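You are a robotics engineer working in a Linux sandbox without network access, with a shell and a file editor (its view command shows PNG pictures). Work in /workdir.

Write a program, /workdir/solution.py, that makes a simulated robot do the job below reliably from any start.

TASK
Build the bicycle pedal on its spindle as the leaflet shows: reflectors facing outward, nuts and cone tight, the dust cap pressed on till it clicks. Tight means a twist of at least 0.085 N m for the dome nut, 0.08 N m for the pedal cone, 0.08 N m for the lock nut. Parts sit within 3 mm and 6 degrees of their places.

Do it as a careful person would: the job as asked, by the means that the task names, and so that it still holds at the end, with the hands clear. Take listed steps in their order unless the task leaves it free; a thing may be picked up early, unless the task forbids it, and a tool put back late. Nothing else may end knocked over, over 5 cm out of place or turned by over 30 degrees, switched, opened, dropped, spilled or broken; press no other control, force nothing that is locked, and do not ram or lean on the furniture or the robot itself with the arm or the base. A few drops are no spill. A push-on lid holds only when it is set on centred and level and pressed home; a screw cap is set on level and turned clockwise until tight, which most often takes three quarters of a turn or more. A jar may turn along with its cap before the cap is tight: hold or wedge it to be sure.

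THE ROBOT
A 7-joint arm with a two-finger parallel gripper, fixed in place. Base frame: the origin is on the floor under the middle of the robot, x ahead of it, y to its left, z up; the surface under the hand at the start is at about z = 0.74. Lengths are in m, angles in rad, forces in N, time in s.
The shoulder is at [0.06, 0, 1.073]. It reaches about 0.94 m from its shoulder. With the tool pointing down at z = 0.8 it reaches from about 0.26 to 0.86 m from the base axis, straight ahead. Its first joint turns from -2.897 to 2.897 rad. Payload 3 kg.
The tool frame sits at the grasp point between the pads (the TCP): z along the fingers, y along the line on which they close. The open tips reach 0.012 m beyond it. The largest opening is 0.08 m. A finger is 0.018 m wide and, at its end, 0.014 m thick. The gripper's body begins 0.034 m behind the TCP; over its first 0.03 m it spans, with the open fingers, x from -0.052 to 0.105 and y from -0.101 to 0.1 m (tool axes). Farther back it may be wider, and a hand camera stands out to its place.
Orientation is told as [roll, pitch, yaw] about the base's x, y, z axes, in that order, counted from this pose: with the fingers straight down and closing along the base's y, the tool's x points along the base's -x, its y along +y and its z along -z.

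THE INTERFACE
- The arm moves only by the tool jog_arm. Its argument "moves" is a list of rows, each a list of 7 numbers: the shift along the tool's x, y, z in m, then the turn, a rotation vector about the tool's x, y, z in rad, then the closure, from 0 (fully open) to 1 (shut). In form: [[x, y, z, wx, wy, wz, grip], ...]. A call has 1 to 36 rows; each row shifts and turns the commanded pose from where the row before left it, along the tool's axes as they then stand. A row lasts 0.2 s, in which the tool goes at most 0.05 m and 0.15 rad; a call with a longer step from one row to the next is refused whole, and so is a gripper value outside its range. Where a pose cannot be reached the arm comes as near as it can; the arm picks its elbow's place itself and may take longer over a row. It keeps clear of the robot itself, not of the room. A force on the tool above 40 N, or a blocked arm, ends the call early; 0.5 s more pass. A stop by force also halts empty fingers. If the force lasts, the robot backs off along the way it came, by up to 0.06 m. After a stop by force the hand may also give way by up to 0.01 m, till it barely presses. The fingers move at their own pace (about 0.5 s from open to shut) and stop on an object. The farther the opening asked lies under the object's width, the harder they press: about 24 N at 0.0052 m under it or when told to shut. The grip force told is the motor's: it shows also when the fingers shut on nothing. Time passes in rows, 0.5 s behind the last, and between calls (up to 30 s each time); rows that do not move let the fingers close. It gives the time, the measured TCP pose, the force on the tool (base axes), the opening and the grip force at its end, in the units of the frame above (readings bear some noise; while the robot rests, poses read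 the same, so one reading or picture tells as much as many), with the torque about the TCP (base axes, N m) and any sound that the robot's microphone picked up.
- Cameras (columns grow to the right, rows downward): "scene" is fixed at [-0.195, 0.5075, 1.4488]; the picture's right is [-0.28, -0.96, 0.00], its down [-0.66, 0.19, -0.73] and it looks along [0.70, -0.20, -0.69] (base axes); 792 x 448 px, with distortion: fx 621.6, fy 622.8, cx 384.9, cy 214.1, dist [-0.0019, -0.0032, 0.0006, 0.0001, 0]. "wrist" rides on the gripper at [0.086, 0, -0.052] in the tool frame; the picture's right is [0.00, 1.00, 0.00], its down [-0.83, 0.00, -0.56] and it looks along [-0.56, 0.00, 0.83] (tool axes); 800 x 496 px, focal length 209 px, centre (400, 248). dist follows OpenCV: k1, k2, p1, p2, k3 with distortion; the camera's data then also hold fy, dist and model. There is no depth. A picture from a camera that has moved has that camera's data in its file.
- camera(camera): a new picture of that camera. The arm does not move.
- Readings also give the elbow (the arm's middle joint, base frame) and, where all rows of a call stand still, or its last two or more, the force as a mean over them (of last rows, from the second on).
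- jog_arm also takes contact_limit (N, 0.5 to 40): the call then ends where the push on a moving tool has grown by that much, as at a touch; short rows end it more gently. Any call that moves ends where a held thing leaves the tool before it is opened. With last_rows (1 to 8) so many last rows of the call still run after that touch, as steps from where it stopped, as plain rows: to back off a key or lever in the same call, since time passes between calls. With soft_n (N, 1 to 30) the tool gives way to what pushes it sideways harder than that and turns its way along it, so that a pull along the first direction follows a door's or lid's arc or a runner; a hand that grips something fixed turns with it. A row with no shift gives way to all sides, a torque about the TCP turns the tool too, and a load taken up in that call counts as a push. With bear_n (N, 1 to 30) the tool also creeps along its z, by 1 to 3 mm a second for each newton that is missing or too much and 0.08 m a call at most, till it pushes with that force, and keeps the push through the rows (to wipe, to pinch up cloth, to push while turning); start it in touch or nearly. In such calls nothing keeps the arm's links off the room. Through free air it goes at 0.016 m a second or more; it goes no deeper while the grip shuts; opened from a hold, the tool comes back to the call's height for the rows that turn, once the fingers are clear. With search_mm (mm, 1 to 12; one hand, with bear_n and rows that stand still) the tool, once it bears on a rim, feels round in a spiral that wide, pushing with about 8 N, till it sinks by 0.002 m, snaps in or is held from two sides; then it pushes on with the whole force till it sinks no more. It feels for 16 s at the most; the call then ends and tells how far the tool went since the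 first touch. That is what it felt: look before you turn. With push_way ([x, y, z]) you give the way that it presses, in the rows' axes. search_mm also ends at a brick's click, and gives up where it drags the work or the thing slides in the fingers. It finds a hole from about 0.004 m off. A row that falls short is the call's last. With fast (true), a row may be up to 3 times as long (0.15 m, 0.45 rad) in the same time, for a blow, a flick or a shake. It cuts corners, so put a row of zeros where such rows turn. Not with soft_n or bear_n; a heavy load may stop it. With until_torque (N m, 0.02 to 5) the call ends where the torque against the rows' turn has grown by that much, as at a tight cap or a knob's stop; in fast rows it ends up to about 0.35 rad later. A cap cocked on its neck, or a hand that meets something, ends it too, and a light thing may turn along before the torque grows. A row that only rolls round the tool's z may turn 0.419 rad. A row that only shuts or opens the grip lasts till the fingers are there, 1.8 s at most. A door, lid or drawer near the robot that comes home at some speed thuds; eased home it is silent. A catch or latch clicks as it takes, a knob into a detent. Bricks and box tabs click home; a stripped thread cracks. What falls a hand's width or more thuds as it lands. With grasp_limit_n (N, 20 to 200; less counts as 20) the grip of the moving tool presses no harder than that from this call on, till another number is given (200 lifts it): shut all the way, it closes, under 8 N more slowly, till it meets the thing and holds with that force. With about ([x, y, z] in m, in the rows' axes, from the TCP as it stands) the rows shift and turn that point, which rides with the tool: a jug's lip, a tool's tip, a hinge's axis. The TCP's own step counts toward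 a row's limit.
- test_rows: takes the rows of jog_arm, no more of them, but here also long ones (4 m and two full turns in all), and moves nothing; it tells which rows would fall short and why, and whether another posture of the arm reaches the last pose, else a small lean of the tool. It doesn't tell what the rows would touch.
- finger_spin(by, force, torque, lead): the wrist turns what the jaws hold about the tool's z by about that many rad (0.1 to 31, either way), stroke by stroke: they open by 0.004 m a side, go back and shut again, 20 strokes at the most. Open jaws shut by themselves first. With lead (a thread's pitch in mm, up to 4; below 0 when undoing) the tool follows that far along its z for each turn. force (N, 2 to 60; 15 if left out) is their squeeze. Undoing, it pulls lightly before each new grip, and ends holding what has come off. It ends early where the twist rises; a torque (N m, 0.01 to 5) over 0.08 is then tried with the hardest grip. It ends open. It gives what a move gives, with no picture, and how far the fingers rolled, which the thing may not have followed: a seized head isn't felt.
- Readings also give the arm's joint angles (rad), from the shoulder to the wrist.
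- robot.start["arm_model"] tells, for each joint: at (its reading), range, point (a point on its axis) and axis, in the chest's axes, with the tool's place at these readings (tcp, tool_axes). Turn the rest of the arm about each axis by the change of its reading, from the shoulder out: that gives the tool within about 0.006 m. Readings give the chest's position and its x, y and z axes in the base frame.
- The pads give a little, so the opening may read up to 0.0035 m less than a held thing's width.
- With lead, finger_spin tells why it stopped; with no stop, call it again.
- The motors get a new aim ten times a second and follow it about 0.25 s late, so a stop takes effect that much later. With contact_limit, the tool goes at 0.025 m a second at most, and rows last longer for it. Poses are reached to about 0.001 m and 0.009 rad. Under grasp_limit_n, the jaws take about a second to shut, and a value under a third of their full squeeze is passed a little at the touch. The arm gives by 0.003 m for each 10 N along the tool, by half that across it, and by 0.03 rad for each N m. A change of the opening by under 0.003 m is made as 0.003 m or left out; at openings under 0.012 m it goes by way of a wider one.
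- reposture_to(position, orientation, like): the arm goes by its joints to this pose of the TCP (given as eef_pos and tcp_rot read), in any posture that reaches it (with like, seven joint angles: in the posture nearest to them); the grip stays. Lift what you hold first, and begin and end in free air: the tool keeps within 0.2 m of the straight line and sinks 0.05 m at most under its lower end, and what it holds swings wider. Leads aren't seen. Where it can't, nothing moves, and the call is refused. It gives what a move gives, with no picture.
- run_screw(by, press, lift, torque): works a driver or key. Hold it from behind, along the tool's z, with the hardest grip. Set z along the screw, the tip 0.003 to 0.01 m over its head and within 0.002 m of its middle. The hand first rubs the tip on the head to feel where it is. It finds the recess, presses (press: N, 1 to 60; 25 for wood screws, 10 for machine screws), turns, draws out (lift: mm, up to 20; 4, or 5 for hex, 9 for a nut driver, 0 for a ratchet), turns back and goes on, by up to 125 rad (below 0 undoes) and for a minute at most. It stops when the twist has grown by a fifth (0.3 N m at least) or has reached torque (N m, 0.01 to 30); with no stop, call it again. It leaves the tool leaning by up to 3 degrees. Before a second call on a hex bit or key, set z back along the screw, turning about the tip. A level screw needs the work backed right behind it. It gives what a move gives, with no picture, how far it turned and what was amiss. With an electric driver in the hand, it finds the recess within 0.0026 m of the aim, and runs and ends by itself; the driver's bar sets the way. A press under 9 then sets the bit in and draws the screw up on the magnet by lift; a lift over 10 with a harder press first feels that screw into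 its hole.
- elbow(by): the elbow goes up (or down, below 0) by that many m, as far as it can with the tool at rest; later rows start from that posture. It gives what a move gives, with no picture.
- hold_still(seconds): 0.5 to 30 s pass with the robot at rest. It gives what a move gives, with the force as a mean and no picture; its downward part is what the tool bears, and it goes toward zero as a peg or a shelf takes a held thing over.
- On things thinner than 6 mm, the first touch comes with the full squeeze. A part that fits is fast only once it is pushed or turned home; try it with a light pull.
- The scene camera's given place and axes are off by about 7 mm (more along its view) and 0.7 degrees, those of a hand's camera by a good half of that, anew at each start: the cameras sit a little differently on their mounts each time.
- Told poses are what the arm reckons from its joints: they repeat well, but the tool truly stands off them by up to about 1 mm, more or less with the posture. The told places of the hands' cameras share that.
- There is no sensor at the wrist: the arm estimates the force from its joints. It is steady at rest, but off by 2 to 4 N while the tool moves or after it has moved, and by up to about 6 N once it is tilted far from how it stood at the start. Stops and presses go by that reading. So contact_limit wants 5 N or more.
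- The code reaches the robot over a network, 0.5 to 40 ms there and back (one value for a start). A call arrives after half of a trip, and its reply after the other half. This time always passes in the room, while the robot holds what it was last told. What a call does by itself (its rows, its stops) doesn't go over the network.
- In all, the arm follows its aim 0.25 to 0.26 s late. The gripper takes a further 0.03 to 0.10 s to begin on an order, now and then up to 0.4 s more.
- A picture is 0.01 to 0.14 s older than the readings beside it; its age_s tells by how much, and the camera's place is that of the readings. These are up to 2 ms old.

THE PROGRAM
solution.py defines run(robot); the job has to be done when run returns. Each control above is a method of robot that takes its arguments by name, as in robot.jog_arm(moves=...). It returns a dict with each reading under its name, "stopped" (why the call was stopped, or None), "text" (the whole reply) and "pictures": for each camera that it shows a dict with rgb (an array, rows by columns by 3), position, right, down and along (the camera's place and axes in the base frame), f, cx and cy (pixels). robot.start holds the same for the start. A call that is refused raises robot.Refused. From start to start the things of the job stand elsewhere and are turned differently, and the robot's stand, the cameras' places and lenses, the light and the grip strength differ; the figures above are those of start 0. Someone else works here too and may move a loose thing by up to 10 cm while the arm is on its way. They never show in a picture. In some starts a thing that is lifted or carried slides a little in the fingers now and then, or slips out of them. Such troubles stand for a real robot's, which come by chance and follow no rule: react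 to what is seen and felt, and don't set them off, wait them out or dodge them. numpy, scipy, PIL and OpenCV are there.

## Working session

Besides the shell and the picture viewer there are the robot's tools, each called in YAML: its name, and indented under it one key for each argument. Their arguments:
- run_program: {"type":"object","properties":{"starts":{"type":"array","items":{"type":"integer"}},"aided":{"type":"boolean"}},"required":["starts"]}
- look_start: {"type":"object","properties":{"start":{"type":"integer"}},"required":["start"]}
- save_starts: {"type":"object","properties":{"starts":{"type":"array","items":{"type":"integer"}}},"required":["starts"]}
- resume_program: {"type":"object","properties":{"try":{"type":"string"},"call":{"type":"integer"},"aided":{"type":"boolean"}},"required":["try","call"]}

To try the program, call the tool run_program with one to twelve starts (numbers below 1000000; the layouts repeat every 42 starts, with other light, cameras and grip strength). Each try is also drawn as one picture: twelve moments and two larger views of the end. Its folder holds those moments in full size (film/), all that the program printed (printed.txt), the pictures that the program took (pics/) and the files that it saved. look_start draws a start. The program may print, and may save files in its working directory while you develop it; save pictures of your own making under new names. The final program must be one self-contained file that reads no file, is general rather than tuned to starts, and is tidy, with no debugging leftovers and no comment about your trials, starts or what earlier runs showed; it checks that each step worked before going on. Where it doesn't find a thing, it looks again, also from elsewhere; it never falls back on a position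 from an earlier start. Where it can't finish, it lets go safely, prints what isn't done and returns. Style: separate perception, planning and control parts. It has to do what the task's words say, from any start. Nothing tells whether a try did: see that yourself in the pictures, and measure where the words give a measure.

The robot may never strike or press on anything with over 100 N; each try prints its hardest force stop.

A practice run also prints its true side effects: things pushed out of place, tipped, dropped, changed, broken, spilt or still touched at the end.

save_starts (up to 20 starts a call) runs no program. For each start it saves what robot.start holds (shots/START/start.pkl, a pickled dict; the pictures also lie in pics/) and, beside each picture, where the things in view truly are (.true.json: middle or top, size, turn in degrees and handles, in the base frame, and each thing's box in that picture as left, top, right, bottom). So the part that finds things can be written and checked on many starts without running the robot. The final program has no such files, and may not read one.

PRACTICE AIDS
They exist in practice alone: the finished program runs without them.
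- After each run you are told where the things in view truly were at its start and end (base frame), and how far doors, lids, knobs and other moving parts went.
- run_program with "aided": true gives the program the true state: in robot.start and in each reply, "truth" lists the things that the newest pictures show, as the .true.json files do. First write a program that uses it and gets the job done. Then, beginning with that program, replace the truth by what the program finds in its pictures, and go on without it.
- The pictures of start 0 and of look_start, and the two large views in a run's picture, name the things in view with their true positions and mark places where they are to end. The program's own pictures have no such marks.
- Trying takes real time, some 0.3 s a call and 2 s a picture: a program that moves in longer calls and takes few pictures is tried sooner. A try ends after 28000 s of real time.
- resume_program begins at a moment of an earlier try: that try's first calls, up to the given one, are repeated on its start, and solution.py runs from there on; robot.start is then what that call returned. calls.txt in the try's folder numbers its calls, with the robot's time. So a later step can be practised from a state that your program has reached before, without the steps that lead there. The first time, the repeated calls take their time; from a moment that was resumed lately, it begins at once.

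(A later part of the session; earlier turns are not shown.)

run_program:
  starts: [1080,1081,1082,1083,1084,1085,1086,1087,1088,1089,1090,1091]
  aided: false

```text
start 1080: the program ran to its end; ended at 1440 s after 571 calls; force stops 0; side effects: none; picture: runs/053_start1080/film.png
truly, at the start (base frame, m): pedal ball race middle [0.475, 0.465, 0.762], turned -45.0 degrees; pedal ball race middle [0.515, 0.515, 0.762], turned -45.0 degrees; pedal frame middle [0.168, 0.738, 0.782], turned 23.0 degrees; rubber tread middle [0.177, 0.597, 0.774], turned -154.0 degrees; pedal reflector middle [0.43, 0.6, 0.779], turned 135.0 degrees; rubber tread middle [0.346, 0.662, 0.774], turned -167.0 degrees; pedal reflector middle [0.465, 0.564, 0.779], turned -45.0 degrees; end plate middle [0.409, 0.529, 0.764], turned -45.0 degrees; dome nut middle [0.37, 0.393, 0.747], turned -101.0 degrees; dome nut middle [0.277, 0.553, 0.747], turned -74.0 degrees; pedal cone middle [0.247, 0.493, 0.745], turned -22.0 degrees; lock nut middle [0.208, 0.692, 0.744], turned 48.0 degrees; dust cap middle [0.051, 0.8, 0.757], turned 140.0 degrees
truly, at the end (base frame, m): pedal frame middle [0.289, 0.642, 0.821], turned -45.0 degrees; rubber tread middle [0.309, 0.621, 0.816], turned -47.0 degrees; pedal reflector middle [0.316, 0.614, 0.819], turned -47.0 degrees; rubber tread middle [0.268, 0.663, 0.816], turned 136.0 degrees; end plate middle [0.288, 0.642, 0.852], turned -45.0 degrees; dome nut middle [0.269, 0.662, 0.861], turned -52.0 degrees; dome nut middle [0.308, 0.622, 0.861], turned -24.0 degrees; dust cap middle [0.289, 0.642, 0.872], turned 127.0 degrees; pedal leaflet middle [0.53, 0.793, 0.873], turned -35.0 degrees; pedal parts board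 middle [0.451, 0.529, 0.753], turned -45.0 degrees
The pedal is built.

start 1081: the program ran to its end; ended at 2104 s after 941 calls; force stops 0; side effects: none; picture: runs/053_start1081/film.png
truly, at the start (base frame, m): pedal ball race middle [0.458, 0.385, 0.762], turned -32.0 degrees; pedal ball race middle [0.485, 0.442, 0.762], turned -32.0 degrees; pedal frame middle [0.24, 0.741, 0.782], turned 146.0 degrees; rubber tread middle [0.116, 0.541, 0.774], turned 18.0 degrees; pedal reflector middle [0.383, 0.506, 0.779], turned 148.0 degrees; rubber tread middle [0.127, 0.732, 0.774], turned -64.0 degrees; pedal reflector middle [0.426, 0.479, 0.779], turned -32.0 degrees; end plate middle [0.378, 0.432, 0.764], turned -32.0 degrees; dome nut middle [0.259, 0.353, 0.747], turned -145.0 degrees; dome nut middle [0.179, 0.497, 0.747], turned 155.0 degrees; pedal cone middle [0.57, 0.48, 0.745], turned -118.0 degrees; lock nut middle [0.241, 0.474, 0.744], turned 77.0 degrees; dust cap middle [0.018, 0.597, 0.757], turned -75.0 degrees; pedal parts board middle [0.42, 0.442, 0.753], turned -32.0 degrees
truly, at the end (base frame, m): pedal frame middle [0.288, 0.571, 0.821], turned 136.0 degrees; rubber tread middle [0.266, 0.591, 0.816], turned 138.0 degrees; rubber tread middle [0.309, 0.551, 0.816], turned -42.0 degrees; pedal reflector middle [0.316, 0.545, 0.819], turned -42.0 degrees; end plate middle [0.288, 0.571, 0.852], turned -44.0 degrees; dome nut middle [0.268, 0.591, 0.861], turned -99.0 degrees; dome nut middle [0.308, 0.552, 0.861], turned 161.0 degrees; dust cap middle [0.288, 0.571, 0.872], turned -13.0 degrees; pedal parts board middle [0.418, 0.442, 0.753], turned -32.0 degrees; pedal leaflet middle [0.493, 0.798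, 0.873], turned -32.0 degrees
Setback: the part has left the fingers.
Setback: the jaws closed to 0.0 mm on the dome nut.
Setback: the part has left the fingers.
Setback: the pictures of the dust cap do not agree.
Setback: the pictures of the dust cap do not agree.
Setback: the pictures of the dust cap do not agree.
Setback: the pictures of the dust cap do not agree.
Setback: the pictures of the dust cap do not agree.
Setback: the part has left the fingers.
The pedal is built.

start 1082: the program ran to its end; ended at 1459 s after 571 calls; force stops 0; side effects: none; picture: runs/053_start1082/film.png
truly, at the start (base frame, m): pedal ball race middle [0.434, 0.282, 0.762], turned -63.0 degrees; pedal ball race middle [0.487, 0.318, 0.762], turned -63.0 degrees; pedal frame middle [-0.035, 0.606, 0.782], turned 114.0 degrees; rubber tread middle [0.177, 0.466, 0.774], turned -76.0 degrees; pedal reflector middle [0.432, 0.424, 0.779], turned 117.0 degrees; rubber tread middle [0.215, 0.374, 0.774], turned -56.0 degrees; pedal reflector middle [0.455, 0.38, 0.779], turned -63.0 degrees; end plate middle [0.39, 0.363, 0.764], turned -63.0 degrees; dome nut middle [0.182, 0.604, 0.747], turned -173.0 degrees; dome nut middle [0.12, 0.465, 0.747], turned -144.0 degrees; pedal cone middle [0.369, 0.182, 0.745], turned 154.0 degrees; lock nut middle [0.431, 0.6, 0.744], turned -144.0 degrees; dust cap middle [0.236, 0.686, 0.757], turned -118.0 degrees
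truly, at the end (base frame, m): pedal frame middle [0.289, 0.501, 0.821], turned 134.0 degrees; rubber tread middle [0.309, 0.48, 0.816], turned -45.0 degrees; pedal reflector middle [0.316, 0.473, 0.819], turned -45.0 degrees; rubber tread middle [0.268, 0.521, 0.816], turned 132.0 degrees; end plate middle [0.289, 0.5, 0.852], turned -46.0 degrees; dome nut middle [0.308, 0.481, 0.861], turned -142.0 degrees; dome nut middle [0.269, 0.521, 0.861], turned -132.0 degrees; dust cap middle [0.289, 0.501, 0.872], turned -134.0 degrees; pedal parts board middle [0.431, 0.35, 0.753], turned -63.0 degrees; pedal leaflet middle [0.56, 0.675, 0.873], turned -49.0 degrees
Not done: a tread stands 8 degrees askew.

start 1083: the program ran to its end; ended at 1772 s after 752 calls; force stops 0; side effects: none; picture: runs/053_start1083/film.png
truly, at the start (base frame, m): pedal ball race middle [0.335, 0.43, 0.762], turned -56.0 degrees; pedal ball race middle [0.383, 0.471, 0.762], turned -56.0 degrees; pedal frame middle [0.244, 0.37, 0.782], turned -145.0 degrees; rubber tread middle [0.1, 0.505, 0.774], turned 117.0 degrees; pedal reflector middle [0.317, 0.571, 0.779], turned 124.0 degrees; rubber tread middle [0.292, 0.746, 0.774], turned 68.0 degrees; pedal reflector middle [0.344, 0.529, 0.779], turned -56.0 degrees; end plate middle [0.282, 0.505, 0.764], turned -56.0 degrees; dome nut middle [0.318, 0.781, 0.747], turned 63.0 degrees; dome nut middle [0.561, 0.559, 0.747], turned -89.0 degrees; pedal cone middle [0.464, 0.572, 0.745], turned -89.0 degrees; lock nut middle [0.146, 0.457, 0.744], turned 1.0 degrees; dust cap middle [0.086, 0.693, 0.757], turned 86.0 degrees
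truly, at the end (base frame, m): pedal frame middle [0.218, 0.642, 0.821], turned -46.0 degrees; rubber tread middle [0.197, 0.664, 0.816], turned 135.0 degrees; rubber tread middle [0.238, 0.621, 0.816], turned -49.0 degrees; pedal reflector middle [0.244, 0.615, 0.819], turned -49.0 degrees; end plate middle [0.217, 0.642, 0.852], turned -46.0 degrees; dome nut middle [0.198, 0.663, 0.861], turned 102.0 degrees; dome nut middle [0.237, 0.622, 0.861], turned -18.0 degrees; dust cap middle [0.218, 0.642, 0.872], turned 72.0 degrees; pedal parts board middle [0.324, 0.497, 0.753], turned -56.0 degrees; pedal leaflet middle [0.414, 0.918, 0.873], turned -39.0 degrees
The pedal is built.

start 1084: the program ran to its end; ended at 542 s after 322 calls; force stops 0; side effects: none; picture: runs/053_start1084/film.png
truly, at the start (base frame, m): pedal ball race middle [0.558, 0.304, 0.762], turned -38.0 degrees; pedal ball race middle [0.592, 0.358, 0.762], turned -38.0 degrees; pedal frame middle [0.226, 0.549, 0.782], turned 73.0 degrees; rubber tread middle [0.298, 0.475, 0.774], turned -45.0 degrees; pedal reflector middle [0.498, 0.432, 0.779], turned 142.0 degrees; rubber tread middle [0.151, 0.591, 0.774], turned 16.0 degrees; pedal reflector middle [0.537, 0.401, 0.779], turned -38.0 degrees; end plate middle [0.485, 0.359, 0.764], turned -38.0 degrees; dome nut middle [0.475, 0.572, 0.747], turned 62.0 degrees; dome nut middle [0.401, 0.641, 0.747], turned 41.0 degrees; pedal cone middle [0.395, 0.263, 0.745], turned -159.0 degrees; lock nut middle [0.446, 0.267, 0.744], turned -32.0 degrees; dust cap middle [0.298, 0.607, 0.757], turned 157.0 degrees
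truly, at the end (base frame, m): pedal ball race middle [0.592, 0.358, 0.762], turned -38.0 degrees; pedal frame middle [0.359, 0.501, 0.821], turned 135.0 degrees; rubber tread middle [0.38, 0.48, 0.816], turned -46.0 degrees; pedal reflector middle [0.331, 0.528, 0.819], turned 138.0 degrees; rubber tread middle [0.338, 0.522, 0.816], turned 138.0 degrees; pedal reflector middle [0.386, 0.473, 0.819], turned -46.0 degrees; end plate middle [0.447, 0.398, 0.756], turned -15.0 degrees; dome nut middle [0.475, 0.572, 0.747], turned 62.0 degrees; dome nut middle [0.401, 0.641, 0.747], turned 41.0 degrees; pedal cone middle [0.395, 0.263, 0.745], turned -159.0 degrees; lock nut middle [0.446, 0.267, 0.744], turned -32.0 degrees; dust cap middle [0.298, 0.607, 0.757], turned 157.0 degrees; pedal parts board middle [0.527, 0.364, 0.753], turned -38.0 degrees; pedal leaflet middle [0.531, 0.824, 0.873], turned -44.0 degrees
Setback: the part has left the fingers.
Stopped: the end plate is nowhere to be seen.
Not done: the end plate is not fitted; the dome nut is not fitted; the dome nut is not fitted; the upper ball race is not fitted; the cone is not fitted; the lock nut is not fitted; the dust cap is not fitted.

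start 1085: the program ran to its end; ended at 1451 s after 571 calls; force stops 0; side effects: none; picture: runs/053_start1085/film.png
truly, at the start (base frame, m): pedal ball race middle [0.595, 0.045, 0.762], turned -95.0 degrees; pedal ball race middle [0.659, 0.046, 0.762], turned -95.0 degrees; pedal frame middle [0.547, 0.409, 0.782], turned 125.0 degrees; rubber tread middle [0.701, 0.582, 0.774], turned -88.0 degrees; pedal reflector middle [0.67, 0.166, 0.779], turned 85.0 degrees; rubber tread middle [0.456, 0.652, 0.774], turned 21.0 degrees; pedal reflector middle [0.665, 0.116, 0.779], turned -95.0 degrees; end plate middle [0.602, 0.137, 0.764], turned -95.0 degrees; dome nut middle [0.433, 0.144, 0.747], turned 172.0 degrees; dome nut middle [0.497, 0.095, 0.747], turned 175.0 degrees; pedal cone middle [0.438, 0.303, 0.745], turned 42.0 degrees; lock nut middle [0.66, 0.323, 0.744], turned -73.0 degrees; dust cap middle [0.651, 0.465, 0.757], turned 76.0 degrees; pedal parts board middle [0.629, 0.104, 0.753], turned -95.0 degrees
truly, at the end (base frame, m): pedal frame middle [0.608, 0.3, 0.821], turned 88.0 degrees; rubber tread middle [0.607, 0.271, 0.816], turned -93.0 degrees; rubber tread middle [0.609, 0.329, 0.816], turned 88.0 degrees; end plate middle [0.608, 0.299, 0.852], turned -91.0 degrees; dome nut middle [0.609, 0.328, 0.861], turned -148.0 degrees; dome nut middle [0.607, 0.272, 0.861], turned -143.0 degrees; dust cap middle [0.608, 0.3, 0.872], turned 106.0 degrees; pedal leaflet middle [0.823, 0.289, 0.873], turned -92.0 degrees; pedal parts board middle [0.629, 0.104, 0.753], turned -95.0 degrees
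The pedal is built.

start 1086: the program ran to its end; ended at 1816 s after 790 calls; force stops 0; side effects: none; picture: runs/053_start1086/film.png
truly, at the start (base frame, m): pedal ball race middle [0.641, 0.426, 0.762], turned 30.0 degrees; pedal ball race middle [0.604, 0.477, 0.762], turned 30.0 degrees; pedal frame middle [0.163, 0.308, 0.782], turned 148.0 degrees; rubber tread middle [0.408, 0.537, 0.774], turned 15.0 degrees; pedal reflector middle [0.5, 0.417, 0.779], turned -150.0 degrees; rubber tread middle [0.373, 0.342, 0.774], turned -171.0 degrees; pedal reflector middle [0.543, 0.442, 0.779], turned 30.0 degrees; end plate middle [0.563, 0.378, 0.764], turned 30.0 degrees; dome nut middle [0.582, 0.279, 0.747], turned -108.0 degrees; dome nut middle [0.374, 0.385, 0.747], turned 85.0 degrees; pedal cone middle [0.305, 0.454, 0.745], turned 99.0 degrees; lock nut middle [0.514, 0.289, 0.744], turned -165.0 degrees; dust cap middle [0.32, 0.511, 0.757], turned -43.0 degrees
truly, at the end (base frame, m): pedal frame middle [0.399, 0.458, 0.821], turned -179.0 degrees; rubber tread middle [0.37, 0.457, 0.816], turned 180.0 degrees; rubber tread middle [0.428, 0.458, 0.816], turned 2.0 degrees; pedal reflector middle [0.438, 0.459, 0.819], turned 2.0 degrees; end plate middle [0.399, 0.458, 0.852], turned -179.0 degrees; dome nut middle [0.371, 0.457, 0.861], turned -19.0 degrees; dome nut middle [0.427, 0.458, 0.861], turned 168.0 degrees; dust cap middle [0.399, 0.458, 0.872], turned -2.0 degrees; pedal parts board middle [0.574, 0.42, 0.753], turned 30.0 degrees; pedal leaflet middle [0.466, 0.725, 0.873], turned 1.0 degrees
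Setback: the cone is upside down.
Setback: the part has left the fingers.
The pedal is built.

start 1087: the program ran to its end; ended at 1587 s after 622 calls; force stops 0; side effects: none; picture: runs/053_start1087/film.png
truly, at the start (base frame, m): pedal ball race middle [0.516, 0.481, 0.762], turned -29.0 degrees; pedal ball race middle [0.541, 0.539, 0.762], turned -29.0 degrees; pedal frame middle [0.033, 0.713, 0.782], turned -168.0 degrees; rubber tread middle [0.16, 0.65, 0.774], turned 20.0 degrees; pedal reflector middle [0.437, 0.598, 0.779], turned 151.0 degrees; rubber tread middle [0.209, 0.563, 0.774], turned -106.0 degrees; pedal reflector middle [0.48, 0.574, 0.779], turned -29.0 degrees; end plate middle [0.435, 0.524, 0.764], turned -29.0 degrees; dome nut middle [0.338, 0.835, 0.747], turned -34.0 degrees; dome nut middle [0.278, 0.726, 0.747], turned 32.0 degrees; pedal cone middle [0.351, 0.697, 0.745], turned 21.0 degrees; lock nut middle [0.476, 0.734, 0.744], turned -62.0 degrees; dust cap middle [0.141, 0.57, 0.757], turned -121.0 degrees
truly, at the end (base frame, m): pedal frame middle [0.288, 0.642, 0.821], turned 134.0 degrees; rubber tread middle [0.269, 0.663, 0.816], turned 132.0 degrees; rubber tread middle [0.308, 0.621, 0.816], turned -47.0 degrees; end plate middle [0.288, 0.642, 0.852], turned -47.0 degrees; dome nut middle [0.269, 0.662, 0.861], turned 32.0 degrees; dome nut middle [0.308, 0.622, 0.861], turned -49.0 degrees; dust cap middle [0.288, 0.642, 0.872], turned -123.0 degrees; pedal parts board middle [0.476, 0.535, 0.753], turned -29.0 degrees; pedal leaflet middle [0.472, 0.952, 0.873], turned -49.0 degrees
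The pedal is built.

start 1088: the program ran to its end; ended at 1742 s after 712 calls; force stops 1, the hardest at 40 N; side effects: none; picture: runs/053_start1088/film.png
truly, at the start (base frame, m): pedal ball race middle [0.506, 0.409, 0.762], turned -42.0 degrees; pedal ball race middle [0.542, 0.461, 0.762], turned -42.0 degrees; pedal frame middle [0.197, 0.639, 0.782], turned 72.0 degrees; rubber tread middle [0.116, 0.598, 0.774], turned -1.0 degrees; pedal reflector middle [0.453, 0.541, 0.779], turned 138.0 degrees; rubber tread middle [0.367, 0.708, 0.774], turned 146.0 degrees; pedal reflector middle [0.49, 0.508, 0.779], turned -42.0 degrees; end plate middle [0.436, 0.469, 0.764], turned -42.0 degrees; dome nut middle [0.534, 0.562, 0.747], turned -81.0 degrees; dome nut middle [0.233, 0.503, 0.747], turned 36.0 degrees; pedal cone middle [0.339, 0.353, 0.745], turned 115.0 degrees; lock nut middle [0.431, 0.386, 0.744], turned 175.0 degrees; dust cap middle [0.311, 0.488, 0.757], turned 155.0 degrees
truly, at the end (base frame, m): pedal frame middle [0.324, 0.607, 0.821], turned 136.0 degrees; rubber tread middle [0.303, 0.628, 0.816], turned 138.0 degrees; rubber tread middle [0.344, 0.586, 0.816], turned -45.0 degrees; pedal reflector middle [0.351, 0.579, 0.819], turned -45.0 degrees; end plate middle [0.323, 0.607, 0.852], turned -44.0 degrees; dome nut middle [0.344, 0.587, 0.861], turned -14.0 degrees; dome nut middle [0.304, 0.626, 0.861], turned 68.0 degrees; dust cap middle [0.324, 0.607, 0.872], turned 156.0 degrees; pedal parts board middle [0.478, 0.47, 0.753], turned -41.0 degrees; pedal leaflet middle [0.593, 0.748, 0.873], turned -44.0 degrees
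Setback: the part has left the fingers.
Setback: the part has left the fingers.
Setback: the jaws closed to 0.0 mm on the lock nut.
The pedal is built.

start 1089: the program ran to its end; ended at 1519 s after 595 calls; force stops 0; side effects: none; picture: runs/053_start1089/film.png
truly, at the start (base frame, m): pedal ball race middle [0.697, -0.149, 0.762], turned -94.0 degrees; pedal ball race middle [0.76, -0.147, 0.762], turned -94.0 degrees; pedal frame middle [0.837, 0.187, 0.782], turned 82.0 degrees; rubber tread middle [0.877, 0.01, 0.774], turned -128.0 degrees; pedal reflector middle [0.769, -0.027, 0.779], turned 86.0 degrees; rubber tread middle [0.852, 0.371, 0.774], turned 137.0 degrees; pedal reflector middle [0.765, -0.077, 0.779], turned -94.0 degrees; end plate middle [0.701, -0.057, 0.764], turned -94.0 degrees; dome nut middle [0.541, -0.154, 0.747], turned 106.0 degrees; dome nut middle [0.636, 0.194, 0.747], turned -164.0 degrees; pedal cone middle [0.574, -0.053, 0.745], turned 79.0 degrees; lock nut middle [0.805, 0.059, 0.744], turned -99.0 degrees; dust cap middle [0.736, 0.204, 0.757], turned -39.0 degrees; pedal parts board middle [0.729, -0.089, 0.753], turned -94.0 degrees
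truly, at the end (base frame, m): pedal frame middle [0.708, 0.101, 0.821], turned 90.0 degrees; rubber tread middle [0.708, 0.131, 0.816], turned 91.0 degrees; rubber tread middle [0.708, 0.072, 0.816], turned -91.0 degrees; pedal reflector middle [0.708, 0.141, 0.819], turned 91.0 degrees; end plate middle [0.708, 0.101, 0.852], turned -90.0 degrees; dome nut middle [0.708, 0.129, 0.861], turned -179.0 degrees; dome nut middle [0.708, 0.073, 0.861], turned -60.0 degrees; dust cap middle [0.708, 0.101, 0.872], turned -28.0 degrees; pedal parts board middle [0.729, -0.089, 0.753], turned -94.0 degrees; pedal leaflet middle [1.034, 0.16, 0.873], turned -97.0 degrees
The pedal is built.

start 1090: the program ran to its end; ended at 2029 s after 936 calls; force stops 0; side effects: none; picture: runs/053_start1090/film.png
truly, at the start (base frame, m): pedal ball race middle [0.602, 0.353, 0.762], turned -43.0 degrees; pedal ball race middle [0.639, 0.404, 0.762], turned -43.0 degrees; pedal frame middle [0.202, 0.692, 0.782], turned 67.0 degrees; rubber tread middle [0.358, 0.484, 0.774], turned -170.0 degrees; pedal reflector middle [0.551, 0.485, 0.779], turned 137.0 degrees; rubber tread middle [0.273, 0.56, 0.774], turned 12.0 degrees; pedal reflector middle [0.588, 0.451, 0.779], turned -43.0 degrees; end plate middle [0.533, 0.414, 0.764], turned -43.0 degrees; dome nut middle [0.466, 0.293, 0.747], turned 145.0 degrees; dome nut middle [0.349, 0.606, 0.747], turned 61.0 degrees; pedal cone middle [0.282, 0.395, 0.745], turned -161.0 degrees; lock nut middle [0.459, 0.398, 0.744], turned -165.0 degrees; dust cap middle [0.312, 0.518, 0.757], turned -2.0 degrees; pedal parts board middle [0.575, 0.415, 0.753], turned -43.0 degrees
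truly, at the end (base frame, m): pedal frame middle [0.395, 0.536, 0.821], turned 135.0 degrees; rubber tread middle [0.415, 0.515, 0.816], turned -47.0 degrees; rubber tread middle [0.375, 0.557, 0.816], turned 136.0 degrees; pedal reflector middle [0.421, 0.508, 0.819], turned -47.0 degrees; end plate middle [0.395, 0.536, 0.852], turned -46.0 degrees; dome nut middle [0.375, 0.556, 0.861], turned -153.0 degrees; dome nut middle [0.414, 0.516, 0.861], turned 21.0 degrees; dust cap middle [0.395, 0.536, 0.872], turned 57.0 degrees; pedal parts board middle [0.575, 0.415, 0.753], turned -43.0 degrees; pedal leaflet middle [0.493, 0.814, 0.873], turned -50.0 degrees
Setback: the part has left the fingers.
Setback: the part has left the fingers.
Setback: the part has left the fingers.
The pedal is built.

start 1091: the program ran to its end; ended at 1412 s after 564 calls; force stops 0; side effects: none; picture: runs/053_start1091/film.png
truly, at the start (base frame, m): pedal ball race middle [0.486, 0.385, 0.762], turned -46.0 degrees; pedal ball race middle [0.526, 0.434, 0.762], turned -46.0 degrees; pedal frame middle [0.272, 0.572, 0.782], turned 105.0 degrees; rubber tread middle [0.61, 0.636, 0.774], turned -23.0 degrees; pedal reflector middle [0.444, 0.521, 0.779], turned 134.0 degrees; rubber tread middle [0.202, 0.626, 0.774], turned 9.0 degrees; pedal reflector middle [0.478, 0.485, 0.779], turned -46.0 degrees; end plate middle [0.421, 0.451, 0.764], turned -46.0 degrees; dome nut middle [0.345, 0.537, 0.747], turned -39.0 degrees; dome nut middle [0.244, 0.708, 0.747], turned -44.0 degrees; pedal cone middle [0.506, 0.618, 0.745], turned 140.0 degrees; lock nut middle [0.584, 0.551, 0.744], turned 140.0 degrees; dust cap middle [0.402, 0.68, 0.757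], turned -117.0 degrees
truly, at the end (base frame, m): pedal frame middle [0.36, 0.642, 0.821], turned 137.0 degrees; rubber tread middle [0.381, 0.621, 0.816], turned -45.0 degrees; pedal reflector middle [0.388, 0.614, 0.819], turned -45.0 degrees; rubber tread middle [0.339, 0.662, 0.816], turned 138.0 degrees; end plate middle [0.36, 0.641, 0.852], turned -44.0 degrees; dome nut middle [0.339, 0.661, 0.861], turned 3.0 degrees; dome nut middle [0.38, 0.622, 0.861], turned -7.0 degrees; dust cap middle [0.36, 0.642, 0.872], turned 9.0 degrees; pedal parts board middle [0.463, 0.449, 0.753], turned -46.0 degrees; pedal leaflet middle [0.563, 0.885, 0.873], turned -48.0 degrees
The pedal is built.
```

```bash
cd /workdir; cat tmp/endv.py; python3 tmp/endv.py 053; ls runs/053_start1084 runs/053_start1084/film; ls runs/053_start1084/pics | wc -l; tail -60 runs/053_start1084/calls.txt | cut -c1-160
```

```text
# endv.py run-prefix : for each try the pedal in the last pictures before the cap (from the sides) and at the end
import cv2,numpy as np,glob,sys,json
rows=[]
for d in sorted(glob.glob('/workdir/runs/'+sys.argv[1]+'_*')):
    fs=sorted(glob.glob(d+'/pics/*_wrist.png'),key=lambda f:int(f.split('/')[-1].split('_')[0]))
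    row=[]
    for f in fs[-2:]:
        im=cv2.rotate(cv2.imread(f),cv2.ROTATE_180)[130:330,310:490]
        row.append(cv2.resize((255*(im/255)**.7).astype(np.uint8),None,fx=1.6,fy=1.6,interpolation=cv2.INTER_CUBIC))
    row=np.hstack(row); cv2.putText(row,d.split('start')[1],(5,20),0,.7,(0,0,255),2); rows.append(row)
while len(rows)%3: rows.append(rows[0]*0)
cv2.imwrite('/workdir/tmp/m1.png',np.vstack([np.hstack(rows[i:i+3]) for i in range(0,len(rows),3)]))
runs/053_start1084:
calls.txt
film
film.png
pics
printed.txt
solution.py

runs/053_start1084/film:
00_0s.png
01_25s.png
02_69s.png
03_96s.png
04_119s.png
05_149s.png
06_183s.png
07_228s.png
08_294s.png
09_370s.png
10_436s.png
11_542s.png
180
263 462.1 s camera
264 462.1 s test_rows
265 465.7 s jog_arm
266 465.7 s camera
267 468.3 s test_rows
268 472.7 s jog_arm
269 472.7 s camera
270 472.8 s test_rows
271 475.1 s jog_arm
272 476.1 s jog_arm
273 477.2 s elbow
274 477.2 s camera
275 477.3 s test_rows
276 479.6 s jog_arm
277 481.1 s elbow
278 481.2 s camera
279 481.3 s test_rows
280 485.3 s jog_arm
281 486.2 s jog_arm
282 486.3 s camera
283 486.3 s test_rows
284 488.7 s jog_arm
285 488.7 s camera
286 489.4 s test_rows
287 494.0 s jog_arm
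288 494.1 s camera
289 494.1 s test_rows
290 497.7 s jog_arm
291 498.7 s elbow
292 498.7 s camera
293 498.8 s test_rows
294 502.3 s jog_arm
295 503.6 s elbow
296 503.6 s camera
297 504.4 s test_rows
298 509.0 s jog_arm
299 509.0 s camera
300 509.1 s test_rows
301 511.4 s jog_arm
302 511.5 s camera
303 511.6 s test_rows
304 515.8 s jog_arm
305 515.8 s camera
306 515.9 s test_rows
307 518.3 s jog_arm
308 518.3 s camera
309 518.4 s test_rows
310 520.7 s jog_arm
311 520.8 s camera
312 521.5 s test_rows
313 528.1 s jog_arm
314 529.3 s elbow
315 529.3 s camera
316 529.4 s test_rows
317 534.1 s jog_arm
318 534.2 s camera
319 534.3 s test_rows
320 538.8 s jog_arm
321 538.9 s camera
322 541.8 s jog_arm
```

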